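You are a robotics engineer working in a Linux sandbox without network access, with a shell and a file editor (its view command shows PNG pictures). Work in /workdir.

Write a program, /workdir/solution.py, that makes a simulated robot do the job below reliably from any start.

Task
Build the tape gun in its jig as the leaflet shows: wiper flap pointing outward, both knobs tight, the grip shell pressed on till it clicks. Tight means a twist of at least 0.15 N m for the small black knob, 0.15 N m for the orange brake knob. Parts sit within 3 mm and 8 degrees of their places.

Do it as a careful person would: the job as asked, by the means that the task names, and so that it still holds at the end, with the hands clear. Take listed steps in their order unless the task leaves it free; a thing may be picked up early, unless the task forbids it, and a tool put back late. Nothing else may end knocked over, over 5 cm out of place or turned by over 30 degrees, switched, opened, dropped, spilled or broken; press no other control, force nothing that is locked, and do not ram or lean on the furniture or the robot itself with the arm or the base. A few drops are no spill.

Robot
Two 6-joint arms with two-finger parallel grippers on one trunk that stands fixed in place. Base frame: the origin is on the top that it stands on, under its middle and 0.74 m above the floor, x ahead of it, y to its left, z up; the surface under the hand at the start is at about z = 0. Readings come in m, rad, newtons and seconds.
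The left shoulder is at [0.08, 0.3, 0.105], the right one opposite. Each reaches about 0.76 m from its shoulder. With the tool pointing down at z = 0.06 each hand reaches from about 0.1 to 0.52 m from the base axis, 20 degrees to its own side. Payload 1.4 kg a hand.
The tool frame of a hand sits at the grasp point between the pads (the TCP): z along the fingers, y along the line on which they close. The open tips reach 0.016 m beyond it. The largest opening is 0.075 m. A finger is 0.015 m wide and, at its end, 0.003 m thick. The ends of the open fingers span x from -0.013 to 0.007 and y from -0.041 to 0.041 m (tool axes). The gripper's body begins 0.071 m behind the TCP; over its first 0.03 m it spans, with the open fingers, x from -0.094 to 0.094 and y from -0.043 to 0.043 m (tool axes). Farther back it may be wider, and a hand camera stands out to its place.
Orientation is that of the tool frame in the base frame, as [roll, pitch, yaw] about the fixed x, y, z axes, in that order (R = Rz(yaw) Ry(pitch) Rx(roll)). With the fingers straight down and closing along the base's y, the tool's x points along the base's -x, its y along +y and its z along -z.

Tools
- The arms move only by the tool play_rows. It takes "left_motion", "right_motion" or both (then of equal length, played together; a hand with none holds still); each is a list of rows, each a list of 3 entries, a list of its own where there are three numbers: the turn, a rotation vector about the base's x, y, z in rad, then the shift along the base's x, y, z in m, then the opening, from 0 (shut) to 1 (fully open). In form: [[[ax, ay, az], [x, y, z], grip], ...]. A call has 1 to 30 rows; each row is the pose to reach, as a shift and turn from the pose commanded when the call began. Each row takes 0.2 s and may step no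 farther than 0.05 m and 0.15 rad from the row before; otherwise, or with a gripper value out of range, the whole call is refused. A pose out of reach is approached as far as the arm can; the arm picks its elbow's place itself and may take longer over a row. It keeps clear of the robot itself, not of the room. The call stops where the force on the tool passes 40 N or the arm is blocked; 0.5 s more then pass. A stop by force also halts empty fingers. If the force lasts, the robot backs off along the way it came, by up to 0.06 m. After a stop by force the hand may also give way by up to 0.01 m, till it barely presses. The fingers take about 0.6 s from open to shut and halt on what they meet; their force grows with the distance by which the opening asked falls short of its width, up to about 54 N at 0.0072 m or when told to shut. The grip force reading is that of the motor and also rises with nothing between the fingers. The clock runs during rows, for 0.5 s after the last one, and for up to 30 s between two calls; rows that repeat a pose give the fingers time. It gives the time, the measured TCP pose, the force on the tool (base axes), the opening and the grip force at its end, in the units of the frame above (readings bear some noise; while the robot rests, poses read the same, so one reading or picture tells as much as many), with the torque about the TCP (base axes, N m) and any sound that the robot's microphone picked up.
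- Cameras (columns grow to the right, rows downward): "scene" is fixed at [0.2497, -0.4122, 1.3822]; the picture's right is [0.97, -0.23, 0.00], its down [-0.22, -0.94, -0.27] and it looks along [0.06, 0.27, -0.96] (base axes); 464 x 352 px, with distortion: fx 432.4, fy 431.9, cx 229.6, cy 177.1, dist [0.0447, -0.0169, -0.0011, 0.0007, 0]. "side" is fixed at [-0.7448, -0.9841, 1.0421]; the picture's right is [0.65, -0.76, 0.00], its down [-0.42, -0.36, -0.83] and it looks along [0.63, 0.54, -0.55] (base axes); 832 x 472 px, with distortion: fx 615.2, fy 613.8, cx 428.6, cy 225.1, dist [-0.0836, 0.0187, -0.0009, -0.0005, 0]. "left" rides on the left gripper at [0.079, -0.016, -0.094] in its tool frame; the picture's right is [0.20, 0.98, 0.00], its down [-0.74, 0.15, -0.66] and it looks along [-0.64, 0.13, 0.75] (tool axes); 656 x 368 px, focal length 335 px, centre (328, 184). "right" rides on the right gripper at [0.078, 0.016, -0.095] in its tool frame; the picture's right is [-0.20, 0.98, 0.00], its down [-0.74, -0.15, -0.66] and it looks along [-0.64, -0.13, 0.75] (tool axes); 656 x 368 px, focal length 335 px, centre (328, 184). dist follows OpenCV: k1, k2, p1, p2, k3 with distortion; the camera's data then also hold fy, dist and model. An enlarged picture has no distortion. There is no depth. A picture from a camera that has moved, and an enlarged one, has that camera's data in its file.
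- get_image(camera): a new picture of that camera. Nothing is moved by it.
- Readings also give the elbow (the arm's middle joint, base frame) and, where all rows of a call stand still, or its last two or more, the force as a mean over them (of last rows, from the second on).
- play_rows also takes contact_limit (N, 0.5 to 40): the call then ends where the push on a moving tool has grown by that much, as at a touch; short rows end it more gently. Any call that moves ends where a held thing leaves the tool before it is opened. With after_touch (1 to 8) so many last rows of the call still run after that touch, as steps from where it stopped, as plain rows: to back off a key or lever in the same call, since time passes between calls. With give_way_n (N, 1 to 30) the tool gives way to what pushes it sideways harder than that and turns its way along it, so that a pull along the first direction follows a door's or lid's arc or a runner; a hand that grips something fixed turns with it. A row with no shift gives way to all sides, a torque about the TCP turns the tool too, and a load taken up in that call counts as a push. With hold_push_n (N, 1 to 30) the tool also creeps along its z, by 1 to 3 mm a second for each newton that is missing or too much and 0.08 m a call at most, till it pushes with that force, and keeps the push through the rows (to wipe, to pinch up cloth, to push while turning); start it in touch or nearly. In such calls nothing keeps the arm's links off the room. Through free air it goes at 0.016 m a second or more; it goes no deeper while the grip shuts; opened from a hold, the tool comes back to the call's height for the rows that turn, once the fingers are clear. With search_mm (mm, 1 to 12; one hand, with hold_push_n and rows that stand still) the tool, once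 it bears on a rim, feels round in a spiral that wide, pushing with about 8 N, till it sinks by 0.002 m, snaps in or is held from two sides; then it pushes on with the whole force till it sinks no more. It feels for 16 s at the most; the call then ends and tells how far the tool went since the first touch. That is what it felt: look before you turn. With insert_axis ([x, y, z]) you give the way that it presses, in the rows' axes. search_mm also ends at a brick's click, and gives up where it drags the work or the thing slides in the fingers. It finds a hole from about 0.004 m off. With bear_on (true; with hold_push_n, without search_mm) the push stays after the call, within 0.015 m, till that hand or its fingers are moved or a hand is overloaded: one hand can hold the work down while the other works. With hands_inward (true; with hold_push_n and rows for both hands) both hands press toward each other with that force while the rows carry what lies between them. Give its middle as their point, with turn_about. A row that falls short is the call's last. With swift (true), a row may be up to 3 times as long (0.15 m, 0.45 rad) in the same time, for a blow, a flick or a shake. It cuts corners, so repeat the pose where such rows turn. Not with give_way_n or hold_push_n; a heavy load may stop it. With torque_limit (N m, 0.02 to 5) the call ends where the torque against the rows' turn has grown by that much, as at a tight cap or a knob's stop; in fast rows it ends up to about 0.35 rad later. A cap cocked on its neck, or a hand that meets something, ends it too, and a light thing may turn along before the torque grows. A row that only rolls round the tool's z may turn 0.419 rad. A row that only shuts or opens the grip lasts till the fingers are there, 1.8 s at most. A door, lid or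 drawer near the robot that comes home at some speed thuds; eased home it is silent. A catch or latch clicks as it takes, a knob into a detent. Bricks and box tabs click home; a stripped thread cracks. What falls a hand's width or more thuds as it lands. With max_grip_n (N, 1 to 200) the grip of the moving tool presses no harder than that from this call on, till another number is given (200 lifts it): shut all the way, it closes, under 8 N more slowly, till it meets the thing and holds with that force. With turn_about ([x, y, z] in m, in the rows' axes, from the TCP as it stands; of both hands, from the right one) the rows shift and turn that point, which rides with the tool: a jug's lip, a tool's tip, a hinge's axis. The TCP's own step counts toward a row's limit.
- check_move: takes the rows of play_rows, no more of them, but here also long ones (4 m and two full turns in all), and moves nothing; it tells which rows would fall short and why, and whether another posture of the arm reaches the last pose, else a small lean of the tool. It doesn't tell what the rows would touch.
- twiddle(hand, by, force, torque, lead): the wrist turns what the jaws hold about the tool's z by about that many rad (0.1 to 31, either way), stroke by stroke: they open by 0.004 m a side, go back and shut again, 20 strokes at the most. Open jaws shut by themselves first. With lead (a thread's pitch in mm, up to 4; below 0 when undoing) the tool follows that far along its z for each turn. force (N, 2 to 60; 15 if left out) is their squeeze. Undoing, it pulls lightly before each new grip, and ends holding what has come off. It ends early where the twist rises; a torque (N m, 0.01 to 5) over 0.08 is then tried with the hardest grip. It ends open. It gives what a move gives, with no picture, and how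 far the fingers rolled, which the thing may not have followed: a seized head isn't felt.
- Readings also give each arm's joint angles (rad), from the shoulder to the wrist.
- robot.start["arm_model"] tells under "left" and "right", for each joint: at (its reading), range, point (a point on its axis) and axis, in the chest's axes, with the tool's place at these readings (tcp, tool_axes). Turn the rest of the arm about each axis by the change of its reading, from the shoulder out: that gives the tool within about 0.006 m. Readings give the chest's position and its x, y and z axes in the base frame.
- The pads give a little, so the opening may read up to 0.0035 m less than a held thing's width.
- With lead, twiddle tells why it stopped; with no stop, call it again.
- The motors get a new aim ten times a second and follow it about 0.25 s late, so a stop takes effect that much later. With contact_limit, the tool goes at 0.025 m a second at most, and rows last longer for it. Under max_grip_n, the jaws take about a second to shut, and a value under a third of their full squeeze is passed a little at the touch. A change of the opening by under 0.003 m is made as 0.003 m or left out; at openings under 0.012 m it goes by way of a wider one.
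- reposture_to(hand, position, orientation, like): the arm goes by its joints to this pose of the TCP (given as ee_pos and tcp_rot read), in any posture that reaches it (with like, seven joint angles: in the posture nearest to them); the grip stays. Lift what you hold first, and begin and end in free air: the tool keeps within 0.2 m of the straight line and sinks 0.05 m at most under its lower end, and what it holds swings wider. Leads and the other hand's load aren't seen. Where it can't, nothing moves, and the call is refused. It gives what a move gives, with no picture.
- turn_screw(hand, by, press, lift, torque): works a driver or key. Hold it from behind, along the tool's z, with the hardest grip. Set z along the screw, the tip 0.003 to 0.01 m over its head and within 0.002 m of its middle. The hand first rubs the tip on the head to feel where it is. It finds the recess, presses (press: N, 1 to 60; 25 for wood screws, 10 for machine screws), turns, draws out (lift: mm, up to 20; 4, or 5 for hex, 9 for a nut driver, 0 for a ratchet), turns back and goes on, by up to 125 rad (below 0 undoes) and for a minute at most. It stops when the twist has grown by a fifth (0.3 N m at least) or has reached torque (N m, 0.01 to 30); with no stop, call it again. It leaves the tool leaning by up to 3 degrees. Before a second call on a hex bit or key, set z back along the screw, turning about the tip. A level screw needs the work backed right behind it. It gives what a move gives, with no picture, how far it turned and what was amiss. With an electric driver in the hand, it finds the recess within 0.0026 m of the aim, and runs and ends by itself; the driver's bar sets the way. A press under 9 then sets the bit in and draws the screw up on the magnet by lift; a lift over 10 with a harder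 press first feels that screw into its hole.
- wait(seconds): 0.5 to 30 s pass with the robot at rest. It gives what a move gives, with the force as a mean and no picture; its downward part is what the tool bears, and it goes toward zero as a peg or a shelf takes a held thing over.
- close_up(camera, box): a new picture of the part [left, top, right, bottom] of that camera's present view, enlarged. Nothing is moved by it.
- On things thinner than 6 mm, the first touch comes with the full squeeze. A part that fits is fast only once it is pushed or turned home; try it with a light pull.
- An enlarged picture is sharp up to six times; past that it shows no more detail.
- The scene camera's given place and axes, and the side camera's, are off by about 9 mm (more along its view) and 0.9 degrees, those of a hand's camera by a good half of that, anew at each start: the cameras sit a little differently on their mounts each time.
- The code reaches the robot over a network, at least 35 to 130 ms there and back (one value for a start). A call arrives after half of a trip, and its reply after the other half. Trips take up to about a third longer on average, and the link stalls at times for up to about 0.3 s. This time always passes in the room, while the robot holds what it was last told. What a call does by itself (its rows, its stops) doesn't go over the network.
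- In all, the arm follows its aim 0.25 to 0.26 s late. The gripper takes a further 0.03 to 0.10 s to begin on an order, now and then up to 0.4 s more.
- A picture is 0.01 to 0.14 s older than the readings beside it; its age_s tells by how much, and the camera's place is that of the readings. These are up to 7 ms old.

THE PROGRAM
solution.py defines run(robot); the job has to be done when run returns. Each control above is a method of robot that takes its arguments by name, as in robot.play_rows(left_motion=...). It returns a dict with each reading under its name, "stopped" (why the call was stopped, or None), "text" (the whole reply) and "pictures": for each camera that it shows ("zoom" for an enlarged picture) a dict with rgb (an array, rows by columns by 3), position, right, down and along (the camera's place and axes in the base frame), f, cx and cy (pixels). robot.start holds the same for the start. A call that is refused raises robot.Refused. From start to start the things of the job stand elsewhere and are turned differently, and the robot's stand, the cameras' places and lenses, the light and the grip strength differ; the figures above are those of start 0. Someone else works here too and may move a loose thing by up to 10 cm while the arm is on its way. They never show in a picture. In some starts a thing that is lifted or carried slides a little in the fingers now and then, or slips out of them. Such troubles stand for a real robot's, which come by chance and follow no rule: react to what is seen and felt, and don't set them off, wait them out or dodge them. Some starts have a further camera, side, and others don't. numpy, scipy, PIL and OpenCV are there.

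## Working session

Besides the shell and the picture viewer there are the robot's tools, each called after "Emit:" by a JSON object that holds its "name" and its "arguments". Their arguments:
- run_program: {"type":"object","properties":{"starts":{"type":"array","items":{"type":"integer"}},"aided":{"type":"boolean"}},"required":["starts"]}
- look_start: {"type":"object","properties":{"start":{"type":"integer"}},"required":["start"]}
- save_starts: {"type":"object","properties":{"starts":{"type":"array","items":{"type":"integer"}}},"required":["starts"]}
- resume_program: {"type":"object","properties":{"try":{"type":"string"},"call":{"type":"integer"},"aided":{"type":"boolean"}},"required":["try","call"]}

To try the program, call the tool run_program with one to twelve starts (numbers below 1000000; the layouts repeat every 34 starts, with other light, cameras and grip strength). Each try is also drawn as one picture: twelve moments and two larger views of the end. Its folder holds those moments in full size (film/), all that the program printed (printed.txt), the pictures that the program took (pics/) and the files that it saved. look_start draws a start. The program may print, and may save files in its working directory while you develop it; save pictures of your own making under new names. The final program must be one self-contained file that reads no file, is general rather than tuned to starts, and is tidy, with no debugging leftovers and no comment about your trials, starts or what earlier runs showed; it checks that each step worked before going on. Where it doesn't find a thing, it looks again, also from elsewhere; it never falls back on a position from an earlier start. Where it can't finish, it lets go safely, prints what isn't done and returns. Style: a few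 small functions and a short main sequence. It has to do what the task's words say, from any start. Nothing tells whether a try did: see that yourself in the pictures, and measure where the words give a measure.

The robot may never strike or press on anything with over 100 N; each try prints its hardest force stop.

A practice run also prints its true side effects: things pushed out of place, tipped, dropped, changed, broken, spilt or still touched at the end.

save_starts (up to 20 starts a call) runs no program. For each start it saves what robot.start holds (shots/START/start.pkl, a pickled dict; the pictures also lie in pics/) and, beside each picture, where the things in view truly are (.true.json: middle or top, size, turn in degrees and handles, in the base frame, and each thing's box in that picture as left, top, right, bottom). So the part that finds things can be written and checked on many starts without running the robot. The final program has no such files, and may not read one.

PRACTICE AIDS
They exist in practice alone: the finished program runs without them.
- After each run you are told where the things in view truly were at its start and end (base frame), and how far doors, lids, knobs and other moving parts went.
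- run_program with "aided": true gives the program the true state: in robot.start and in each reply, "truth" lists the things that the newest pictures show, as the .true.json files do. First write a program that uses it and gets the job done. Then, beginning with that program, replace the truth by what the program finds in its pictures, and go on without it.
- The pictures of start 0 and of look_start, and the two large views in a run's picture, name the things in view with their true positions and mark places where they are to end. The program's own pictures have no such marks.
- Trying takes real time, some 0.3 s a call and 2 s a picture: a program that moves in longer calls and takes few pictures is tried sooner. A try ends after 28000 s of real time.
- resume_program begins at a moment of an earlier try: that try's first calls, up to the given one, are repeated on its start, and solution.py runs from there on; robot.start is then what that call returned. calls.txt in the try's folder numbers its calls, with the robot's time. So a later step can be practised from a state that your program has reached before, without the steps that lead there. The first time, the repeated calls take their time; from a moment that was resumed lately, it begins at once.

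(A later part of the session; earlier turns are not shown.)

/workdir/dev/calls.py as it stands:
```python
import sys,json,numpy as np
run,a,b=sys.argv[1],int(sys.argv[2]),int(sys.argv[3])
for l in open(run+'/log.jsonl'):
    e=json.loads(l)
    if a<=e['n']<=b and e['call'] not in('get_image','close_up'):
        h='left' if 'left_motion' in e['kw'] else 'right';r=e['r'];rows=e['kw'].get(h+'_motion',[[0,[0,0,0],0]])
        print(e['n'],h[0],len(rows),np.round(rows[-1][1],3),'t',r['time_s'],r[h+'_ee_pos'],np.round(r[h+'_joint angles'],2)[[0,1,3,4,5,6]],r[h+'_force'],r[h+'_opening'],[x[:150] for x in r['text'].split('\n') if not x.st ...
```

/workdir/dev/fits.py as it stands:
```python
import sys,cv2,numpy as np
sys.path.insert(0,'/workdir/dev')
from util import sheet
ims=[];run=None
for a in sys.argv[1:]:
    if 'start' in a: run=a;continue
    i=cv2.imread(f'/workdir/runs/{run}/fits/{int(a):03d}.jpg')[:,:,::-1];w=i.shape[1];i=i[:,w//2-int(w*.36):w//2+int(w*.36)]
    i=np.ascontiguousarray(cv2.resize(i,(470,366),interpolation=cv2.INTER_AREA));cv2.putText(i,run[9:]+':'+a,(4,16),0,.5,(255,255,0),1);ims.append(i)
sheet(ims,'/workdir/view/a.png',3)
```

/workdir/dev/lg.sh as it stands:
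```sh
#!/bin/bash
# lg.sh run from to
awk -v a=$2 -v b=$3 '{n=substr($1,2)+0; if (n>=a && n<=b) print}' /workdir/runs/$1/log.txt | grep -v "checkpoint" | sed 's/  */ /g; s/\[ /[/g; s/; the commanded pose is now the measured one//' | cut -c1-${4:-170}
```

Emit:
{"name": "run_program", "arguments": {"starts": [108,115,118,122,114,119,120,105,106,125,133,111]}}

```text
start 108: the program ran to its end; ended at 1626 s after 763 calls; force stops 0; side effects: none; picture: runs/030_start108/film.png
truly, at the start (base frame, m): pressure roller middle [0.114, 0.001, 0.025], turned 153.0 degrees; guide roller middle [0.537, -0.036, 0.025], turned -74.0 degrees; tape wiper middle [0.264, -0.03, 0.008], turned 162.0 degrees; roller cover middle [0.413, 0.04, 0.02], turned -90.0 degrees; tape hub middle [0.508, -0.125, 0.026], turned -43.0 degrees; small tape roll middle [0.31, -0.495, 0.024], turned 153.0 degrees; retaining disc middle [0.218, -0.43, 0.007], turned -17.0 degrees; small black knob middle [0.486, -0.051, 0.008], turned 63.0 degrees; orange brake knob middle [0.333, -0.017, 0.008], turned -109.0 degrees; grip shell middle [0.475, -0.449, 0.008], turned -132.0 degrees; tape gun frame middle [0.344, -0.184, 0.053], turned 0.0 degrees; tape gun leaflet middle [0.674, -0.243, 0.133], turned -88.0 degrees
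truly, at the end (base frame, m): pressure roller middle [0.29, -0.145, 0.04], turned 52.0 degrees; guide roller middle [0.324, -0.158, 0.04], turned -113.0 degrees; tape wiper middle [0.27, -0.103, 0.04], turned 0.0 degrees; roller cover middle [0.304, -0.13, 0.071], turned 0.0 degrees; tape hub middle [0.385, -0.118, 0.041], turned -64.0 degrees; small tape roll middle [0.384, -0.118, 0.042], turned -137.0 degrees; retaining disc middle [0.385, -0.117, 0.073], turned -57.0 degrees; small black knob middle [0.318, -0.104, 0.083], turned 79.0 degrees; orange brake knob middle [0.385, -0.118, 0.088], turned -41.0 degrees; grip shell middle [0.38, -0.232, 0.048], turned 0.0 degrees
[208] the wiper is not where it was
The tape gun is built.

start 115: the program ran to its end; ended at 1633 s after 751 calls; force stops 0; side effects: none; picture: runs/030_start115/film.png
truly, at the start (base frame, m): pressure roller middle [0.306, 0.18, 0.025], turned -5.0 degrees; guide roller middle [0.438, 0.306, 0.025], turned -125.0 degrees; tape wiper middle [0.25, 0.253, 0.009], turned -178.0 degrees; roller cover middle [0.413, 0.24, 0.02], turned -90.0 degrees; tape hub middle [0.396, 0.166, 0.026], turned -94.0 degrees; small tape roll middle [0.21, -0.044, 0.024], turned 158.0 degrees; retaining disc middle [0.31, -0.231, 0.007], turned 76.0 degrees; small black knob middle [0.471, 0.045, 0.008], turned -172.0 degrees; orange brake knob middle [0.511, -0.022, 0.008], turned 39.0 degrees; grip shell middle [0.436, -0.174, 0.008], turned 139.0 degrees; tape gun frame middle [0.344, 0.016, 0.053], turned 0.0 degrees; tape gun leaflet middle [0.704, 0.04, 0.133], turned -91.0 degrees
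truly, at the end (base frame, m): pressure roller middle [0.29, 0.054, 0.04], turned 46.0 degrees; guide roller middle [0.324, 0.042, 0.04], turned -153.0 degrees; tape wiper middle [0.27, 0.096, 0.04], turned 0.0 degrees; roller cover middle [0.305, 0.07, 0.071], turned 0.0 degrees; tape hub middle [0.385, 0.082, 0.041], turned -72.0 degrees; small tape roll middle [0.386, 0.081, 0.042], turned 139.0 degrees; retaining disc middle [0.385, 0.083, 0.073], turned 107.0 degrees; small black knob middle [0.318, 0.096, 0.083], turned 136.0 degrees; orange brake knob middle [0.385, 0.082, 0.088], turned 80.0 degrees; grip shell middle [0.38, -0.032, 0.048], turned 180.0 degrees
[199] the wiper slipped out of the fingers
The tape gun is built.

start 118: the program ran to its end; ended at 1807 s after 797 calls; force stops 0; side effects: none; picture: runs/030_start118/film.png
truly, at the start (base frame, m): pressure roller middle [0.274, 0.175, 0.025], turned 23.0 degrees; guide roller middle [0.258, 0.226, 0.025], turned -173.0 degrees; tape wiper middle [0.317, 0.016, 0.011], turned 23.0 degrees; roller cover middle [0.379, 0.093, 0.019], turned -83.0 degrees; tape hub middle [0.17, -0.077, 0.026], turned 145.0 degrees; small tape roll middle [0.265, -0.394, 0.024], turned -66.0 degrees; retaining disc middle [0.208, -0.215, 0.007], turned -126.0 degrees; small black knob middle [0.341, 0.202, 0.008], turned 2.0 degrees; orange brake knob middle [0.176, 0.015, 0.008], turned -124.0 degrees; grip shell middle [0.375, -0.454, 0.008], turned 152.0 degrees; tape gun frame middle [0.344, -0.134, 0.053], turned 0.0 degrees; tape gun leaflet middle [0.651, -0.073, 0.133], turned -101.0 degrees
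truly, at the end (base frame, m): pressure roller middle [0.29, -0.096, 0.04], turned -98.0 degrees; guide roller middle [0.324, -0.108, 0.04], turned 105.0 degrees; tape wiper middle [0.27, -0.054, 0.04], turned 0.0 degrees; roller cover middle [0.305, -0.08, 0.071], turned 0.0 degrees; tape hub middle [0.385, -0.068, 0.041], turned 175.0 degrees; small tape roll middle [0.385, -0.067, 0.042], turned -125.0 degrees; retaining disc middle [0.385, -0.067, 0.073], turned 3.0 degrees; small black knob middle [0.318, -0.054, 0.083], turned -41.0 degrees; orange brake knob middle [0.385, -0.068, 0.088], turned -159.0 degrees; grip shell middle [0.38, -0.182, 0.048], turned -180.0 degrees
[288] the wiper does not go on
The tape gun is built.

start 122: the program ran to its end; ended at 1558 s after 667 calls; force stops 0; side effects: none; picture: runs/030_start122/film.png
truly, at the start (base frame, m): pressure roller middle [0.334, 0.264, 0.025], turned -28.0 degrees; tape wiper middle [0.277, 0.366, 0.033], turned -84.0 degrees; roller cover middle [0.413, 0.34, 0.02], turned -90.0 degrees; tape hub middle [0.34, -0.266, 0.026], turned -128.0 degrees; small tape roll middle [0.459, -0.202, 0.024], turned -94.0 degrees; retaining disc middle [0.206, -0.079, 0.007], turned 81.0 degrees; small black knob middle [0.183, 0.377, 0.008], turned -21.0 degrees; orange brake knob middle [0.168, 0.005, 0.008], turned -52.0 degrees; grip shell middle [0.483, -0.03, 0.008], turned 147.0 degrees; tape gun frame middle [0.344, 0.116, 0.053], turned 0.0 degrees; tape gun leaflet middle [0.666, 0.088, 0.133], turned -92.0 degrees
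truly, at the end (base frame, m): pressure roller middle [0.29, 0.154, 0.04], turned -120.0 degrees; guide roller middle [0.325, 0.142, 0.04], turned -110.0 degrees; tape wiper middle [0.27, 0.196, 0.04], turned 0.0 degrees; roller cover middle [0.304, 0.17, 0.071], turned 0.0 degrees; tape hub middle [0.386, 0.182, 0.041], turned -164.0 degrees; small tape roll middle [0.386, 0.183, 0.042], turned -136.0 degrees; retaining disc middle [0.386, 0.182, 0.073], turned 131.0 degrees; small black knob middle [0.318, 0.196, 0.083], turned 17.0 degrees; orange brake knob middle [0.385, 0.182, 0.088], turned -41.0 degrees; grip shell middle [0.38, 0.068, 0.048], turned -180.0 degrees
The tape gun is built.

start 114: the program ran to its end; ended at 1509 s after 696 calls; force stops 0; side effects: none; picture: runs/030_start114/film.png
truly, at the start (base frame, m): pressure roller middle [0.676, 0.471, 0.025], turned 75.0 degrees; guide roller middle [0.737, 0.449, 0.025], turned 113.0 degrees; tape wiper middle [0.454, 0.521, 0.025], turned -52.0 degrees; roller cover middle [0.603, 0.302, 0.02], turned -135.0 degrees; tape hub middle [0.155, -0.053, 0.026], turned 155.0 degrees; small tape roll middle [0.196, 0.087, 0.024], turned 139.0 degrees; retaining disc middle [0.243, -0.157, 0.007], turned -43.0 degrees; small black knob middle [0.237, 0.298, 0.008], turned 34.0 degrees; orange brake knob middle [0.305, 0.062, 0.008], turned 103.0 degrees; grip shell middle [0.231, 0.218, 0.008], turned -46.0 degrees; tape gun leaflet middle [0.609, 0.037, 0.133], turned -128.0 degrees
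truly, at the end (base frame, m): pressure roller middle [0.385, 0.257, 0.04], turned -10.0 degrees; guide roller middle [0.401, 0.225, 0.04], turned -12.0 degrees; tape wiper middle [0.401, 0.301, 0.04], turned -45.0 degrees; roller cover middle [0.406, 0.258, 0.071], turned -45.0 degrees; tape hub middle [0.471, 0.21, 0.041], turned -144.0 degrees; small tape roll middle [0.471, 0.21, 0.042], turned -178.0 degrees; retaining disc middle [0.471, 0.21, 0.073], turned 9.0 degrees; small black knob middle [0.434, 0.267, 0.083], turned 93.0 degrees; orange brake knob middle [0.472, 0.21, 0.088], turned 153.0 degrees; grip shell middle [0.387, 0.133, 0.048], turned -45.0 degrees
The tape gun is built.

start 119: the program ran to its end; ended at 1532 s after 765 calls; force stops 0; side effects: none; picture: runs/030_start119/film.png
truly, at the start (base frame, m): pressure roller middle [0.522, -0.007, 0.025], turned -6.0 degrees; guide roller middle [0.498, 0.042, 0.025], turned 2.0 degrees; tape wiper middle [0.303, 0.109, 0.025], turned -9.0 degrees; roller cover middle [0.413, 0.04, 0.02], turned -90.0 degrees; tape hub middle [0.304, -0.468, 0.026], turned 132.0 degrees; small tape roll middle [0.483, -0.384, 0.024], turned -134.0 degrees; retaining disc middle [0.343, -0.355, 0.007], turned 177.0 degrees; small black knob middle [0.259, 0.186, 0.008], turned 18.0 degrees; orange brake knob middle [0.279, -0.55, 0.008], turned 141.0 degrees; grip shell middle [0.493, -0.099, 0.008], turned 108.0 degrees; tape gun frame middle [0.344, -0.184, 0.053], turned 0.0 degrees; tape gun leaflet middle [0.671, -0.1, 0.133], turned -89.0 degrees
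truly, at the end (base frame, m): pressure roller middle [0.29, -0.147, 0.04], turned -6.0 degrees; guide roller middle [0.324, -0.157, 0.04], turned -56.0 degrees; tape wiper middle [0.27, -0.105, 0.04], turned 1.0 degrees; roller cover middle [0.303, -0.13, 0.071], turned 0.0 degrees; tape hub middle [0.384, -0.118, 0.041], turned -178.0 degrees; small tape roll middle [0.384, -0.117, 0.042], turned -95.0 degrees; retaining disc middle [0.384, -0.118, 0.073], turned -144.0 degrees; small black knob middle [0.318, -0.104, 0.083], turned -41.0 degrees; orange brake knob middle [0.385, -0.118, 0.088], turned -161.0 degrees; grip shell middle [0.493, -0.099, 0.008], turned 108.0 degrees
[590] no grasp takes the grip shell to its place
[609] no grasp takes the grip shell to its place
[628] no grasp takes the grip shell to its place
[647] no grasp takes the grip shell to its place
[666] no grasp takes the grip shell to its place
[685] no grasp takes the grip shell to its place
[704] no grasp takes the grip shell to its place
[723] no grasp takes the grip shell to its place
[742] no grasp takes the grip shell to its place
[761] no grasp takes the grip shell to its place
Stopped: the grip shell is not fitted. Not done: grip shell.

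start 120: the program ran to its end; ended at 515 s after 447 calls; force stops 0; side effects: none; picture: runs/030_start120/film.png
truly, at the start (base frame, m): pressure roller middle [0.15, 0.421, 0.025], turned -91.0 degrees; guide roller middle [0.496, 0.534, 0.025], turned -80.0 degrees; tape wiper middle [0.372, 0.528, 0.025], turned -130.0 degrees; roller cover middle [0.413, 0.44, 0.02], turned -90.0 degrees; tape hub middle [0.41, 0.021, 0.026], turned -4.0 degrees; small tape roll middle [0.426, -0.178, 0.024], turned 81.0 degrees; retaining disc middle [0.129, -0.038, 0.007], turned -31.0 degrees; small black knob middle [0.2, 0.295, 0.008], turned 53.0 degrees; orange brake knob middle [0.323, 0.011, 0.008], turned 160.0 degrees; grip shell middle [0.18, 0.074, 0.008], turned -89.0 degrees; tape gun frame middle [0.344, 0.216, 0.053], turned 0.0 degrees
truly, at the end (base frame, m): pressure roller middle [0.15, 0.421, 0.025], turned -91.0 degrees; guide roller middle [0.496, 0.534, 0.025], turned -80.0 degrees; tape wiper middle [0.372, 0.528, 0.025], turned -130.0 degrees; roller cover middle [0.413, 0.44, 0.02], turned -90.0 degrees; tape hub middle [0.348, 0.063, 0.026], turned -8.0 degrees; small tape roll middle [0.426, -0.178, 0.024], turned 81.0 degrees; retaining disc middle [0.129, -0.038, 0.007], turned -31.0 degrees; small black knob middle [0.2, 0.295, 0.008], turned 53.0 degrees; orange brake knob middle [0.323, 0.011, 0.008], turned 160.0 degrees; grip shell middle [0.18, 0.074, 0.008], turned -89.0 degrees; tape gun frame middle [0.344, 0.216, 0.053], turned 0.0 degrees
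[121] the pressure roller is nowhere to be seen
[157] the pressure roller is nowhere to be seen
[193] the pressure roller is nowhere to be seen
[229] the pressure roller is nowhere to be seen
[265] the pressure roller is nowhere to be seen
[301] the pressure roller is nowhere to be seen
[337] the pressure roller is nowhere to be seen
[373] the pressure roller is nowhere to be seen
[409] the pressure roller is nowhere to be seen
[445] the pressure roller is nowhere to be seen
Stopped: the pressure roller is not fitted. Not done: pressure roller, guide roller, wiper, cover, black knob, hub, tape roll, retaining disc, orange knob, grip shell.

start 105: the program ran to its end; ended at 1444 s after 649 calls; force stops 0; side effects: none; picture: runs/030_start105/film.png
truly, at the start (base frame, m): pressure roller middle [0.359, 0.151, 0.025], turned -91.0 degrees; guide roller middle [0.494, 0.045, 0.025], turned -72.0 degrees; tape wiper middle [0.401, 0.101, 0.025], turned 156.0 degrees; roller cover middle [0.381, -0.012, 0.019], turned -94.0 degrees; tape hub middle [0.515, -0.21, 0.026], turned 49.0 degrees; small tape roll middle [0.462, -0.49, 0.024], turned -26.0 degrees; retaining disc middle [0.271, -0.481, 0.007], turned -140.0 degrees; small black knob middle [0.473, -0.125, 0.008], turned -120.0 degrees; orange brake knob middle [0.349, -0.385, 0.008], turned 39.0 degrees; grip shell middle [0.14, -0.403, 0.008], turned 175.0 degrees; tape gun frame middle [0.344, -0.234, 0.053], turned 0.0 degrees
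truly, at the end (base frame, m): pressure roller middle [0.29, -0.196, 0.04], turned 177.0 degrees; guide roller middle [0.324, -0.208, 0.04], turned -133.0 degrees; tape wiper middle [0.27, -0.154, 0.04], turned 0.0 degrees; roller cover middle [0.303, -0.18, 0.071], turned 0.0 degrees; tape hub middle [0.384, -0.168, 0.041], turned 58.0 degrees; small tape roll middle [0.384, -0.169, 0.042], turned 23.0 degrees; retaining disc middle [0.384, -0.168, 0.073], turned -70.0 degrees; small black knob middle [0.318, -0.154, 0.083], turned -104.0 degrees; orange brake knob middle [0.385, -0.168, 0.088], turned 79.0 degrees; grip shell middle [0.38, -0.282, 0.048], turned 180.0 degrees
The tape gun is built.

start 106: the program ran to its end; ended at 1485 s after 653 calls; force stops 0; side effects: none; picture: runs/030_start106/film.png
truly, at the start (base frame, m): pressure roller middle [0.226, 0.025, 0.025], turned 124.0 degrees; guide roller middle [0.158, 0.06, 0.025], turned -178.0 degrees; tape wiper middle [0.183, -0.104, 0.025], turned 19.0 degrees; roller cover middle [0.418, 0.037, 0.02], turned -91.0 degrees; tape hub middle [0.485, -0.056, 0.026], turned 127.0 degrees; small tape roll middle [0.162, -0.357, 0.024], turned 130.0 degrees; retaining disc middle [0.424, -0.328, 0.007], turned 179.0 degrees; small black knob middle [0.308, 0.122, 0.008], turned 31.0 degrees; orange brake knob middle [0.39, -0.439, 0.008], turned 141.0 degrees; grip shell middle [0.558, -0.441, 0.008], turned 156.0 degrees; tape gun frame middle [0.344, -0.184, 0.053], turned 0.0 degrees; tape gun leaflet middle [0.648, -0.106, 0.133], turned -94.0 degrees
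truly, at the end (base frame, m): pressure roller middle [0.29, -0.146, 0.04], turned 93.0 degrees; guide roller middle [0.324, -0.158, 0.04], turned 103.0 degrees; tape wiper middle [0.27, -0.104, 0.04], turned 0.0 degrees; roller cover middle [0.303, -0.129, 0.071], turned 0.0 degrees; tape hub middle [0.384, -0.117, 0.041], turned 109.0 degrees; small tape roll middle [0.384, -0.117, 0.042], turned 100.0 degrees; retaining disc middle [0.384, -0.117, 0.073], turned -101.0 degrees; small black knob middle [0.318, -0.104, 0.083], turned 18.0 degrees; orange brake knob middle [0.385, -0.117, 0.088], turned -161.0 degrees; grip shell middle [0.38, -0.231, 0.048], turned -180.0 degrees
The tape gun is built.

start 125: the program ran to its end; ended at 1274 s after 561 calls; force stops 0; side effects: gun tape is still touched; picture: runs/030_start125/film.png
truly, at the start (base frame, m): pressure roller middle [0.231, 0.252, 0.025], turned -79.0 degrees; guide roller middle [0.126, 0.1, 0.025], turned -143.0 degrees; tape wiper middle [0.445, 0.343, 0.025], turned 78.0 degrees; roller cover middle [0.382, 0.24, 0.019], turned -81.0 degrees; tape hub middle [0.122, -0.02, 0.026], turned 60.0 degrees; small tape roll middle [0.539, -0.145, 0.024], turned -177.0 degrees; retaining disc middle [0.279, -0.337, 0.007], turned -49.0 degrees; small black knob middle [0.518, 0.282, 0.008], turned 125.0 degrees; orange brake knob middle [0.291, -0.205, 0.008], turned 74.0 degrees; grip shell middle [0.548, -0.288, 0.008], turned -175.0 degrees; tape gun frame middle [0.344, 0.016, 0.053], turned 0.0 degrees; tape gun leaflet middle [0.701, 0.131, 0.133], turned -90.0 degrees
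truly, at the end (base frame, m): pressure roller middle [0.291, 0.054, 0.04], turned 158.0 degrees; guide roller middle [0.325, 0.042, 0.04], turned -80.0 degrees; tape wiper middle [0.271, 0.097, 0.04], turned 0.0 degrees; roller cover middle [0.305, 0.07, 0.071], turned 0.0 degrees; tape hub middle [0.385, 0.081, 0.041], turned 114.0 degrees; small tape roll middle [0.066, 0.538, 0.194], turned -20.0 degrees; retaining disc middle [0.279, -0.337, 0.007], turned -49.0 degrees; small black knob middle [0.319, 0.096, 0.083], turned 76.0 degrees; orange brake knob middle [0.291, -0.205, 0.008], turned 74.0 degrees; grip shell middle [0.548, -0.288, 0.008], turned -175.0 degrees
[251] the fingers missed the cover
[527] the tape roll does not go on
[558] a move is out of reach
[558] a pose is out of the reach of the left arm
[558] a pose is out of the reach of the left arm
[558] a pose is out of the reach of the left arm
[558] a pose is out of the reach of the left arm
[558] a pose is out of the reach of the left arm
[558] a pose is out of the reach of the left arm
[558] a pose is out of the reach of the left arm
[558] a pose is out of the reach of the left arm
Stopped: the tape roll is not fitted. Not done: tape roll, retaining disc, orange knob, grip shell.
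While clearing away: a pose is out of the reach of the left arm

start 133: the program ran to its end; ended at 1590 s after 749 calls; force stops 1, the hardest at 41 N; side effects: none; picture: runs/030_start133/film.png
truly, at the start (base frame, m): pressure roller middle [0.214, -0.08, 0.025], turned -2.0 degrees; guide roller middle [0.305, -0.384, 0.025], turned 113.0 degrees; tape wiper middle [0.212, 0.101, 0.025], turned 59.0 degrees; roller cover middle [0.413, -0.01, 0.02], turned -90.0 degrees; tape hub middle [0.482, -0.329, 0.026], turned -179.0 degrees; small tape roll middle [0.227, -0.489, 0.024], turned -159.0 degrees; retaining disc middle [0.375, -0.585, 0.007], turned -116.0 degrees; small black knob middle [0.512, 0.095, 0.008], turned 119.0 degrees; orange brake knob middle [0.325, -0.484, 0.008], turned -166.0 degrees; grip shell middle [0.498, -0.11, 0.008], turned 139.0 degrees; tape gun frame middle [0.344, -0.234, 0.053], turned 0.0 degrees; tape gun leaflet middle [0.662, -0.144, 0.133], turned -90.0 degrees
truly, at the end (base frame, m): pressure roller middle [0.29, -0.196, 0.04], turned -84.0 degrees; guide roller middle [0.325, -0.207, 0.04], turned 123.0 degrees; tape wiper middle [0.271, -0.154, 0.04], turned 0.0 degrees; roller cover middle [0.304, -0.179, 0.071], turned 0.0 degrees; tape hub middle [0.385, -0.167, 0.041], turned -156.0 degrees; small tape roll middle [0.384, -0.167, 0.042], turned -88.0 degrees; retaining disc middle [0.385, -0.167, 0.073], turned -55.0 degrees; small black knob middle [0.318, -0.154, 0.083], turned 75.0 degrees; orange brake knob middle [0.385, -0.168, 0.088], turned -102.0 degrees; grip shell middle [0.38, -0.282, 0.048], turned -180.0 degrees; tape gun frame middle [0.344, -0.234,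 0.053], turned 0.0 degrees
[498] the orange knob is not where it was
[656] the grip shell does not sit on its post
[730] the grip shell does not click
The tape gun is built.

start 111: the program ran to its end; ended at 1369 s after 616 calls; force stops 0; side effects: none; picture: runs/030_start111/film.png
truly, at the start (base frame, m): pressure roller middle [0.245, 0.547, 0.025], turned -88.0 degrees; guide roller middle [0.288, 0.59, 0.025], turned 94.0 degrees; tape wiper middle [0.183, 0.14, 0.025], turned -14.0 degrees; roller cover middle [0.38, 0.44, 0.019], turned -85.0 degrees; tape hub middle [0.339, -0.036, 0.026], turned -163.0 degrees; small tape roll middle [0.245, -0.122, 0.024], turned -48.0 degrees; retaining disc middle [0.453, -0.082, 0.007], turned 32.0 degrees; small black knob middle [0.166, 0.196, 0.008], turned 164.0 degrees; orange brake knob middle [0.223, -0.004, 0.008], turned -165.0 degrees; grip shell middle [0.528, 0.06, 0.008], turned 45.0 degrees; tape gun frame middle [0.344, 0.216, 0.053], turned 0.0 degrees; tape gun leaflet middle [0.604, 0.344, 0.133], turned -86.0 degrees
truly, at the end (base frame, m): pressure roller middle [0.29, 0.254, 0.04], turned -156.0 degrees; guide roller middle [0.325, 0.242, 0.04], turned 21.0 degrees; tape wiper middle [0.27, 0.296, 0.04], turned 0.0 degrees; roller cover middle [0.304, 0.27, 0.071], turned 0.0 degrees; tape hub middle [0.385, 0.283, 0.041], turned -112.0 degrees; small tape roll middle [0.385, 0.283, 0.042], turned 23.0 degrees; retaining disc middle [0.385, 0.282, 0.073], turned 70.0 degrees; small black knob middle [0.318, 0.296, 0.083], turned -43.0 degrees; orange brake knob middle [0.385, 0.282, 0.088], turned -161.0 degrees; grip shell middle [0.38, 0.168, 0.048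], turned 0.0 degrees
The tape gun is built.
```

```bash
cd /workdir; dev/lg.sh 030_start125 225 252 150; echo ......; dev/lg.sh 030_start125 440 561 130 | grep -v "jig share" | head -70
```

```text
[241] cover left cost 1.2 [-0.1651 -0.0537 -0.9848] [-0.0009 -0.1736 -0.9848]
[246] fit 47 cover share 0.93 n 404 d [-2.8 -2.7 -0.2] z [9.1 5.2 999.9]
[251] shut 0.0 [-0.4 -1.3 -1. 0.8 -0.4 -4.6] [-1.3 0.6 0. ]
[251] TROUBLE the fingers missed the cover
......
[444] fit 71 hub share 0.76 n 483 d [-0.1 0. -0.3] z [-2.6 -2.2 1000. ]
[444] placed [0.1 -0.3 3.4] 
[456] tape roll right cost 1.4 [0.604 0.2198 -0.766 ] [-0.1084 0.6336 -0.766 ]
[461] fit 72 tape roll share 0.87 n 615 d [-1. 1.4 -0.6] z [-2.8 2.2 1000. ]
[466] shut 55.5 [1.9 0.6 0.6 0.1 6.4 0.5] [-0.3 0.7 0.5]
[470] fit 73 held share 0.74 n 543 d [-2.5 0.4 -5.4 18.7 -32.2 -15. ]
[470] jig not seen 0.6807111680197901 50
[470] off [-1. -2.9] tool [1.5 1.4 -3. 2.9 -13.8 5.2]
[473] fit 74 held share 0.73 n 544 d [-1.2 0.3 -2.7 8.3 -22.4 -7.2]
[473] off [-0.9 -1.8] tool [3.2 1.1 1.2 -1.8 -12.4 1.6]
[476] fit 76 held share 0.74 n 541 d [-0.8 -0.1 -0.4 -5.3 -8.6 0.6]
[476] off [0.7 0.8] tool [-2.1 -0.8 -2.2 -1.6 -11.1 1.3]
[477] in [-0.9 -0.3 68.6] [-0.8 -0.3 -1.6]
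[478] down 0 [1. -1. 53.5] [5.7 4.4 0.9]
[479] down 0 [-0.8 -0.4 38.4] [-1.3 -1.2 -1. ]
[480] down 0 [0.1 -0.5 22.5] [4.6 3. 0.8]
[481] down 0 [-0.2 -0.4 9.6] [-1.3 -2. -0.3]
[482] down 0 [-0.7 1.9 6.8] [-1.9 -2.9 1.6]
[483] down 0.0045 [-0.2 1.3 7.5] [-2.3 -2.9 -0.1]
[484] down 0.006 [-0.4 1.1 6.9] [0.8 0.1 0.3]
[487] fit 78 held share 0.77 n 538 d [-0. -0.2 1. -12.3 5.1 7.1]
[487] jig not seen 0.6181679237756947 46
[487] off [-1. 1.4] tool [-5.9 0.8 -5.6 -4.3 -9.2 -0.9]
[490] fit 79 held share 0.76 n 536 d [-1. -0.1 -1.3 -6.7 -15.3 4.7]
[490] off [0.1 0.4] tool [-2.2 -0.1 -2.7 -2.7 -11.2 -0.4]
[491] in [-0.6 0.7 66.9] [4.9 2.9 0.3]
[492] down 0 [-0.3 1. 51.9] [2.9 3.1 0.3]
[493] down 0 [-0.3 0.3 38.3] [-1.8 -2.3 -1.7]
[494] down 0 [-1. 0.2 24.4] [-4.6 -3.3 -2.4]
[495] down 0 [-0.4 0. 9.6] [-0.9 -1. -0.6]
[496] down 0 [-1.1 2.5 7.5] [0.9 0.9 2.3]
[497] down 0.0045 [-0.5 1.7 8.4] [-2.7 -1.8 0.4]
[498] down 0.006 [-0.1 1.9 8.2] [-1.9 -1.7 0.7]
[501] fit 81 held share 0.76 n 521 d [0.5 -0.4 1.9 -18.9 12.7 10.7]
[501] jig not seen 0.6808092674593393 40
[501] off [0.2 0.9] tool [-5.5 -0.5 -6.4 -2.1 -9.2 0.6]
[504] fit 82 held share 0.76 n 521 d [-0.5 0. -1. -0.1 -8.9 1.1]
[504] off [0.4 -0.2] tool [0.5 -0.4 -0.2 -0.8 -11.9 -0.3]
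[505] in [-0.2 -0.4 69.1] [-1.5 -0.6 -1. ]
[506] down 0 [-0.7 0.2 52.2] [0.8 -0.4 -0.4]
[507] down 0 [-1.5 -0.1 34.8] [3.4 3.2 1.2]
[508] down 0 [-1.1 -1. 19.7] [-1.1 -0.8 -0.6]
[509] down 0 [-0.8 1. 8.5] [-1.3 -0.4 -1.4]
[510] down 0 [-0.7 1.2 7.6] [1.8 0.3 2.1]
[511] down 0.0045 [-0.5 0.8 7.6] [-1.1 -1.1 0.9]
[512] down 0.006 [-0.4 0.9 8.1] [0.3 0.5 0.6]
[515] fit 84 held share 0.76 n 512 d [0.3 -0.2 1.1 -11.7 6.8 6.5]
[515] jig not seen 0.653605611518313 38
[515] off [-0.4 5.7] tool [-9.4 -0.9 -3.6 -1.2 -9.6 0.8]
[518] fit 85 held share 0.76 n 511 d [-0.6 -0. -0.9 -3.9 -9.6 0.3]
[518] off [0.1 0.4] tool [-0.9 -0.2 -1.1 -1.2 -12.1 -1. ]
[519] in [-0.1 -0.7 67.8] [0. -0.1 -1.6]
[520] down 0 [-0.9 1.6 51. ] [-0.2 0.2 -0.6]
[521] down 0 [-1.3 1.6 38.4] [0.1 -0.3 0.2]
[522] down 0 [0.5 1.4 25.3] [0.3 0.5 0.2]
[523] down 0 [-0.5 2.2 10.1] [1.8 1.4 0.6]
[524] down 0 [-0.6 3.8 7.3] [0.2 0. 1.6]
[525] down 0.0045 [0.6 3. 8.7] [0.3 0. 0.7]
[526] down 0.006 [0.7 1.6 8.2] [1.3 0. 0.3]
[527] TROUBLE the tape roll does not go on
[530] fit 87 held share 0.72 n 544 d [5.1 0.3 6.1 27.7 65.7 -22. ]
[532] put [-2.4 -0. 1.8 1. -17.1 -4.3] [3.8 1.3 0.6]
[547] tape roll left cost 1.9 [0.2641 -0.7212 -0.6404] [-0.1369 -0.7537 -0.6428]
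[553] fit 88 tape roll share 0.81 n 619 d [3.1 4.9 0. ] z [13.3 -10.4 999.9]
[558] shut 55.5 [2.4 -2. 2.3 4.1 1.5 -0.3] [0.6 -0.3 -0.3]
[558] TROUBLE a move is out of reach
[558] TROUBLE a pose is out of the reach of the left arm
[558] TROUBLE a pose is out of the reach of the left arm
[558] TROUBLE a pose is out of the reach of the left arm
[558] TROUBLE a pose is out of the reach of the left arm
```

```bash
cd /workdir && python3 dev/fits.py 030_start125 47 48 72 73 76 88; dev/lg.sh 030_start125 251 285 150; python3 dev/calls.py runs/030_start125 246 251 | cut -c1-260
```

```text
[251] shut 0.0 [-0.4 -1.3 -1. 0.8 -0.4 -4.6] [-1.3 0.6 0. ]
[251] TROUBLE the fingers missed the cover
[266] found cover 0.91 [115.7 -117. -0. ] 1.0
[266] cover left cost 1.1 [-0.1599 -0.0678 -0.9848] [-0.0009 -0.1736 -0.9848]
[272] fit 48 cover share 0.92 n 403 d [-1.1 -0.6 0.9] z [10. 5.1 999.9]
[277] shut 55.1 [-0.4 -0.5 -0.3 3.2 -0.7 -1.1] [-0.5 -0.2 0.8]
[281] fit 49 held share 0.82 n 346 d [1.4 -0.2 -0.1 -5.9 -1.8 -1.2]
[281] fit 50 jig share 0.81 n 306 d [0.2 -0.5 0.1]
[281] off [-0.4 0.1] tool [-0.5 -0.5 -3. -1.1 6.4 2.5]
[284] fit 51 held share 0.82 n 346 d [-0. 0. 0. -0. 0.2 -0.3]
[284] fit 52 jig share 0.83 n 302 d [0.3 0.7 0.2]
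[284] off [0.2 0.7] tool [0.8 0.2 0.8 0.2 4.7 -1.1]
[285] in [0.1 -0.3 13.1] [2.7 -1.1 -0.3]
247 l 3 [0. 0. 0.] t 471.5 [0.187, -0.1099, 0.0736] [ 1.32  0.6   1.24  1.27  1.43 -1.52] [-0.3, 0.1, 0.6] 0.0699 []
248 l 27 [-0.006 -0.004 -0.023] t 477.6 [0.1805, -0.1143, 0.0483] [ 1.33  0.61  1.31  1.17  1.42 -1.51] [0.2, 0.4, -0.3] 0.0699 []
249 l 6 [-0.004 -0.    -0.027] t 479.4 [0.1775, -0.1133, 0.0237] [ 1.34  0.61  1.41  1.06  1.42 -1.5 ] [-0.5, 0.1, 0.4] 0.0699 []
250 l 13 [-0.  0. -0.] t 482.6 [0.1757, -0.1147, 0.0229] [ 1.34  0.61  1.41  1.06  1.42 -1.5 ] [0.3, 2.4, -0.2] 0.0699 []
251 l 3 [0. 0. 0.] t 484.2 [0.1757, -0.1141, 0.0233] [ 1.34  0.61  1.41  1.06  1.42 -1.49] [-1.3, 0.6, 0.0] 0.0 []
```

View /workdir/view/a.png

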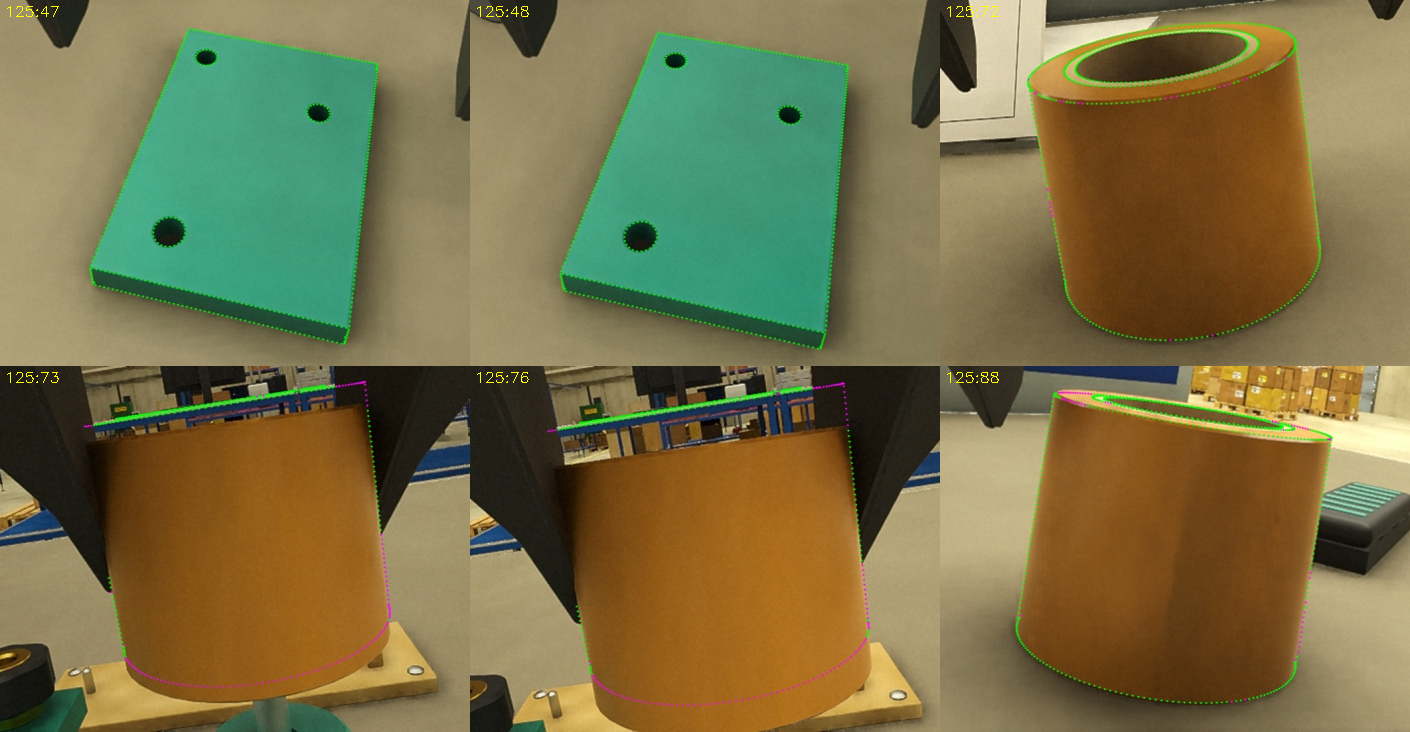

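```bash
cd /workdir && dev/lg.sh 030_start118 150 335 140 | grep -v "jig share" | cut -c1-120 | head -75
```

```text
[160] fit 36 wiper share 0.84 n 460 d [1.2 0.9 1.3] z [377.7 -925.9 -2.5]
[160] wiper left cost 6.8 relay [0.0281 -0.3554 -0.9343] [-0.2937 -0.2021 -0.9343]
[164] fit 37 wiper share 0.87 n 470 d [-0.7 1. 0.9] z [378.9 -925.4 -12.9]
[169] shut 42.9 [1.2 -0.4 1.4 3.6 4.9 -3.2] [-0.1 0.2 0.8]
[173] fit 38 held share 0.64 n 369 d [-2.2 -0.4 -0.5 -8. -8.5 1.9]
[175] put [0.6 1.1 -2. -0.5 7.6 0.6] [-1.6 1. 5.2]
[192] wiper right cost 4.2 relay [0.3256 0.5634 -0.7594] [0.7618 -0.0801 -0.6428]
[198] fit 39 wiper share 0.79 n 430 d [1.4 1.1 0.1] z [-611.9 -790.8 10.4]
[203] shut 42.9 [-1.1 0.3 -0.5 1.9 -2.7 0.5] [0.5 1. -0.4]
[208] fit 40 held share 0.63 n 378 d [2.3 -0.2 0.8 -0.4 -9.4 -6.1]
[210] put [0.9 -0.1 -0.3 7.6 16.2 -7.7] [-0.1 -0.3 0.2]
[215] stopped: stopped in row 2 (right hand): the arm was blocked (arm near the robot's body)
[215] travel lack 1
[227] wiper right cost 0.9 [0.0182 0.1727 -0.9848] [0.1736 -0.0013 -0.9848]
[232] fit 41 wiper share 0.82 n 512 d [0.2 3.4 0.2] z [9.5 -11. 999.9]
[237] shut 15.3 [-0.8 -0.9 -0.3 4.4 -5.9 5.4] [0.2 -0.6 0.1]
[241] fit 42 held share 0.77 n 368 d [1.9 -0.3 0.3 3.9 1.9 2.5]
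[241] off [-1.9 2. ] tool [0.7 2.3 -5.2 9.3 11.1 -6.5]
[244] fit 44 held share 0.75 n 364 d [-0.2 -0. 0.3 -2.1 5.9 -0.9]
[244] off [2.5 0.9] tool [-2.4 1. 1. 2. 4.2 -1.4]
[247] fit 46 held share 0.74 n 364 d [-0. -0. -0. -0.4 0.6 -0.2]
[247] off [-1.5 0.8] tool [1.2 0.8 -1.6 -0.1 1.8 0.8]
[250] fit 48 held share 0.76 n 365 d [0.2 0. -0.2 0.9 -4.7 0.7]
[250] off [0.5 0.7] tool [-0.4 0.7 0.3 0.4 -3.9 3.2]
[251] in [0.3 0.8 51.3] [-0.1 -0.6 4.6]
[252] down 0 [0.5 1.6 51.1] [-1.3 -0.6 7.7]
[253] down 0.0045 [2.1 1.4 51.2] [-1.8 -1.5 3.4]
[254] down 0.006 [1.8 1.6 51.1] [-1.6 -1.1 3.3]
[257] fit 50 held share 0.76 n 365 d [-0.2 -0.1 0.1 -1.4 4.3 -0.9]
[257] off [2.2 2.4] tool [-2.3 2.1 -2.2 -11.8 -11.1 1. ]
[260] fit 52 held share 0.75 n 370 d [0.3 0. -0.3 1.7 -6. 0.9]
[260] off [-0.4 1.4] tool [0.7 1.5 0.6 2.9 -5.3 -2.3]
[263] fit 54 held share 0.74 n 369 d [-0. -0. 0. -0.6 0.2 -0.3]
[263] off [0.5 0.7] tool [-0.6 0.6 -0.3 -2.3 1.2 -0.7]
[264] in [0.5 0.9 51.8] [-0.9 -0.9 4.3]
[265] down 0 [0.5 1. 51.3] [-1.5 -1.6 6.3]
[266] down 0.0045 [1.9 1.4 52. ] [1.2 1. 4.7]
[267] down 0.006 [2. 1.4 51.3] [-0.3 -0.6 3.6]
[270] fit 56 held share 0.75 n 367 d [-0.1 -0. 0. -0.6 1.6 -0.3]
[270] off [-0.3 2.8] tool [0. 2.2 -3.4 -18.1 -11.9 1.4]
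[273] fit 58 held share 0.76 n 369 d [0.1 0. -0.1 0.5 -1.5 -0.1]
[273] off [0.4 0.5] tool [-0.3 0.6 0.3 1.5 -1.1 -1.7]
[274] in [1.1 1.1 51.2] [-1. -1. 3.]
[275] down 0 [1.1 1.6 51.1] [-1.1 -1.1 6.6]
[276] down 0.0045 [5.3 1.7 51.8] [-0.4 -0.9 2.7]
[277] down 0.006 [4. 1.9 52.3] [2.1 1.4 6.2]
[280] fit 60 held share 0.74 n 369 d [0. -0. -0. -0.5 0.4 0.3]
[280] off [8.9 1.9] tool [-8.5 1.5 -1.4 -12.7 -26.2 4.1]
[283] fit 62 held share 0.75 n 369 d [0. 0. -0. 0.4 -0.2 -0.1]
[283] off [0.9 0.6] tool [-0.9 0.6 0.1 -0.7 0.7 0.5]
[284] in [0.1 -0.7 51.3] [-2.3 -2. 3. ]
[285] down 0 [0.3 0. 51.1] [-0.6 -0.7 9.2]
[286] down 0.0045 [2.3 1.1 51.5] [-0.1 -0.7 5.1]
[287] down 0.006 [3.2 1. 51.4] [0.1 -0.7 3. ]
[288] TROUBLE the wiper does not go on
[291] fit 64 held share 0.69 n 373 d [0.2 0. -0.3 0.7 -2.7 0.3]
[293] put [-1.4 -1.2 -0.5 4.6 -12.6 -5.2] [-0.5 -0.6 0.3]
[308] wiper right cost 1.6 [0.0499 0.5062 -0.861 ] [0.5 -0.0038 -0.866 ]
[313] fit 65 wiper share 0.81 n 509 d [2.2 3.6 0.8] z [8. -18.1 999.8]
[318] shut 15.3 [0.9 -0.5 0.3 1.1 3.3 5.2] [0.3 0. -0.3]
[322] fit 66 held share 0.67 n 378 d [0.5 -0.4 -1.2 -0.3 12.1 2.7]
[322] off [-2. 0.8] tool [-2.5 0.8 -7.3 -1.4 13.8 -2. ]
[325] fit 68 held share 0.72 n 378 d [0.3 0.1 -0.5 -1.6 -8.5 -1. ]
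[325] off [-0.4 -0. ] tool [0.6 0.1 -0.2 3.2 -7.4 -5.8]
[326] in [-0.3 -0.5 43.5] [-1.9 -3.5 -1.6]
[327] down 0 [1.5 -1.1 28.3] [1.8 1.7 0.3]
[328] down 0 [0.5 -0.4 13.2] [-0.7 -1. 0.1]
[329] down 0 [0.5 -0.4 0.2] [0.2 -0.5 0. ]
[334] fit 71 wiper share 0.75 n 514 d [1.8 0.7 -0.1] z [2.4 -3. 1000. ]
[334] placed [1.9 -0.1 3.8] 
```

```bash
cd /workdir && dev/lg.sh 030_start133 620 750 140 | grep -v "jig share" | cut -c1-130
```

```text
[626] grip shell right cost 4.2 [0.06 0.3893 -0.9192] [-0.0005 0.342 -0.9397]
[631] fit 115 grip shell share 0.89 n 700 d [-1.1 0.7 1.6] z [-18.3 5.8 999.8]
[636] shut 29.7 [-1.3 -0.3 -2.3 3.3 -2.6 -1.2] [0.8 0.7 0.8]
[640] fit 116 held share 0.56 n 583 d [3.1 2.4 4.9 62.3 10.1 -44.7]
[640] off [-1.6 0.4] tool [-1.3 3.5 -1.8 66.4 9.2 -43.9]
[643] fit 118 held share 0.59 n 582 d [0. 0.2 -0. 3.3 1.3 -9.8]
[643] off [-0.3 0.4] tool [-0.6 0.4 -0.5 -0.7 -0.3 -9. ]
[644] in [0.6 -0.8 4. ] [-1.3 -1.6 3. ]
[645] down 0 [1.6 -1.4 4.3] [0.4 -0.5 5.4]
[646] down 0.0045 [0.9 -0.8 3.6] [-0.6 0.2 4.6]
[647] down 0.006 [0.7 -1.3 3.7] [-1. -1.4 4.8]
[652] fit 121 grip shell share 0.67 n 620 d [3.3 13.9 3.4] z [4.2 -88. 996.1]
[652] placed [14.3 4.4 102.5] 
[656] fit 123 grip shell share 0.72 n 697 d [2.2 0.9 3.2] z [8.1 -77.4 997. ]
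[656] placed [2.3 4.2 92.9] 
[656] TROUBLE the grip shell does not sit on its post
[673] fit 125 grip shell share 0.74 n 697 d [2.4 1. 2.9] z [8.1 -78.3 996.9]
[673] placed [2.6 3.9 93.4] 
[691] stopped: stopped in row 3 (right hand): the force on the tool passed its limit at 41 N (the readings are from after the stop
[691] pressed 65.0 [5. -0.9 -5.5 3.9 -47.8 -2.9] [-0.8 0.4 1.6]
[710] pressed 65.0 [-1.4 -1. 8.2 -6.8 -65.1 5. ] [-5.6 0. 36.3]
[729] pressed 65.0 [2.9 -0.8 7. 2.5 -49.1 1.7] [-6. -0.7 38.1]
[730] TROUBLE the grip shell does not click
[745] heard snap
[745] pressed 40.0 [1.4 -0.2 2. -2.2 -48.2 0.5] [-2.8 0. 24.3]
```

```bash
cd /workdir && python3 dev/fits.py 030_start118 48 62 68 030_start133 115 116 118 121 123 125; grep -h "wiper\|  in " runs/030_start1{05,06,08,11,14,15,19,22,25,33}/log.txt | grep -A1 "wiper \(left\|right\) cost [0-9.]*  \[" | grep -c . ; python3 dev/calls.py runs/030_start118 213 217 | cut -c1-300
```

```text
29
213 r 5 [-0.035  0.003  0.029] t 427.4 [0.1254, 0.0936, 0.0717] [ 1.78  0.8   1.3   1.41  2.36 -1.07] [-0.1, -2.5, 0.6] 0.0569 []
214 r 3 [0. 0. 0.] t 428.8 [0.1253, 0.0937, 0.0718] [ 1.78  0.8   1.3   1.41  2.36 -1.07] [0.2, -0.4, 0.7] 0.0689 []
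215 r 3 [-0.015  0.001  0.013] t 429.6 [0.1254, 0.094, 0.0726] [ 1.78  0.8   1.3   1.41  2.36 -1.07] [0.0, 0.7, -1.0] 0.0689 ["right hand out of reach, approached as far as the arm can: row 2 (row 2: the arm would meet the robot's body; short by 0.01 m and 0.0 rad)", 'stops so far: 1', "stopped in r
216 r 30 [ 0.244 -0.418  0.085] t 438.2 [0.3671, -0.324, 0.1558] [ 0.2   0.3   1.45  1.45  1.97 -0.48] [-0.7, -0.7, 0.0] 0.0689 ['stops so far: 1']
217 r 29 [-0.26  -0.219  0.043] t 444.6 [0.1086, -0.543, 0.1998] [-1.4  -0.05  1.56  1.45  1.54  0.07] [0.4, -0.8, 0.1] 0.0689 ['stops so far: 1']
```

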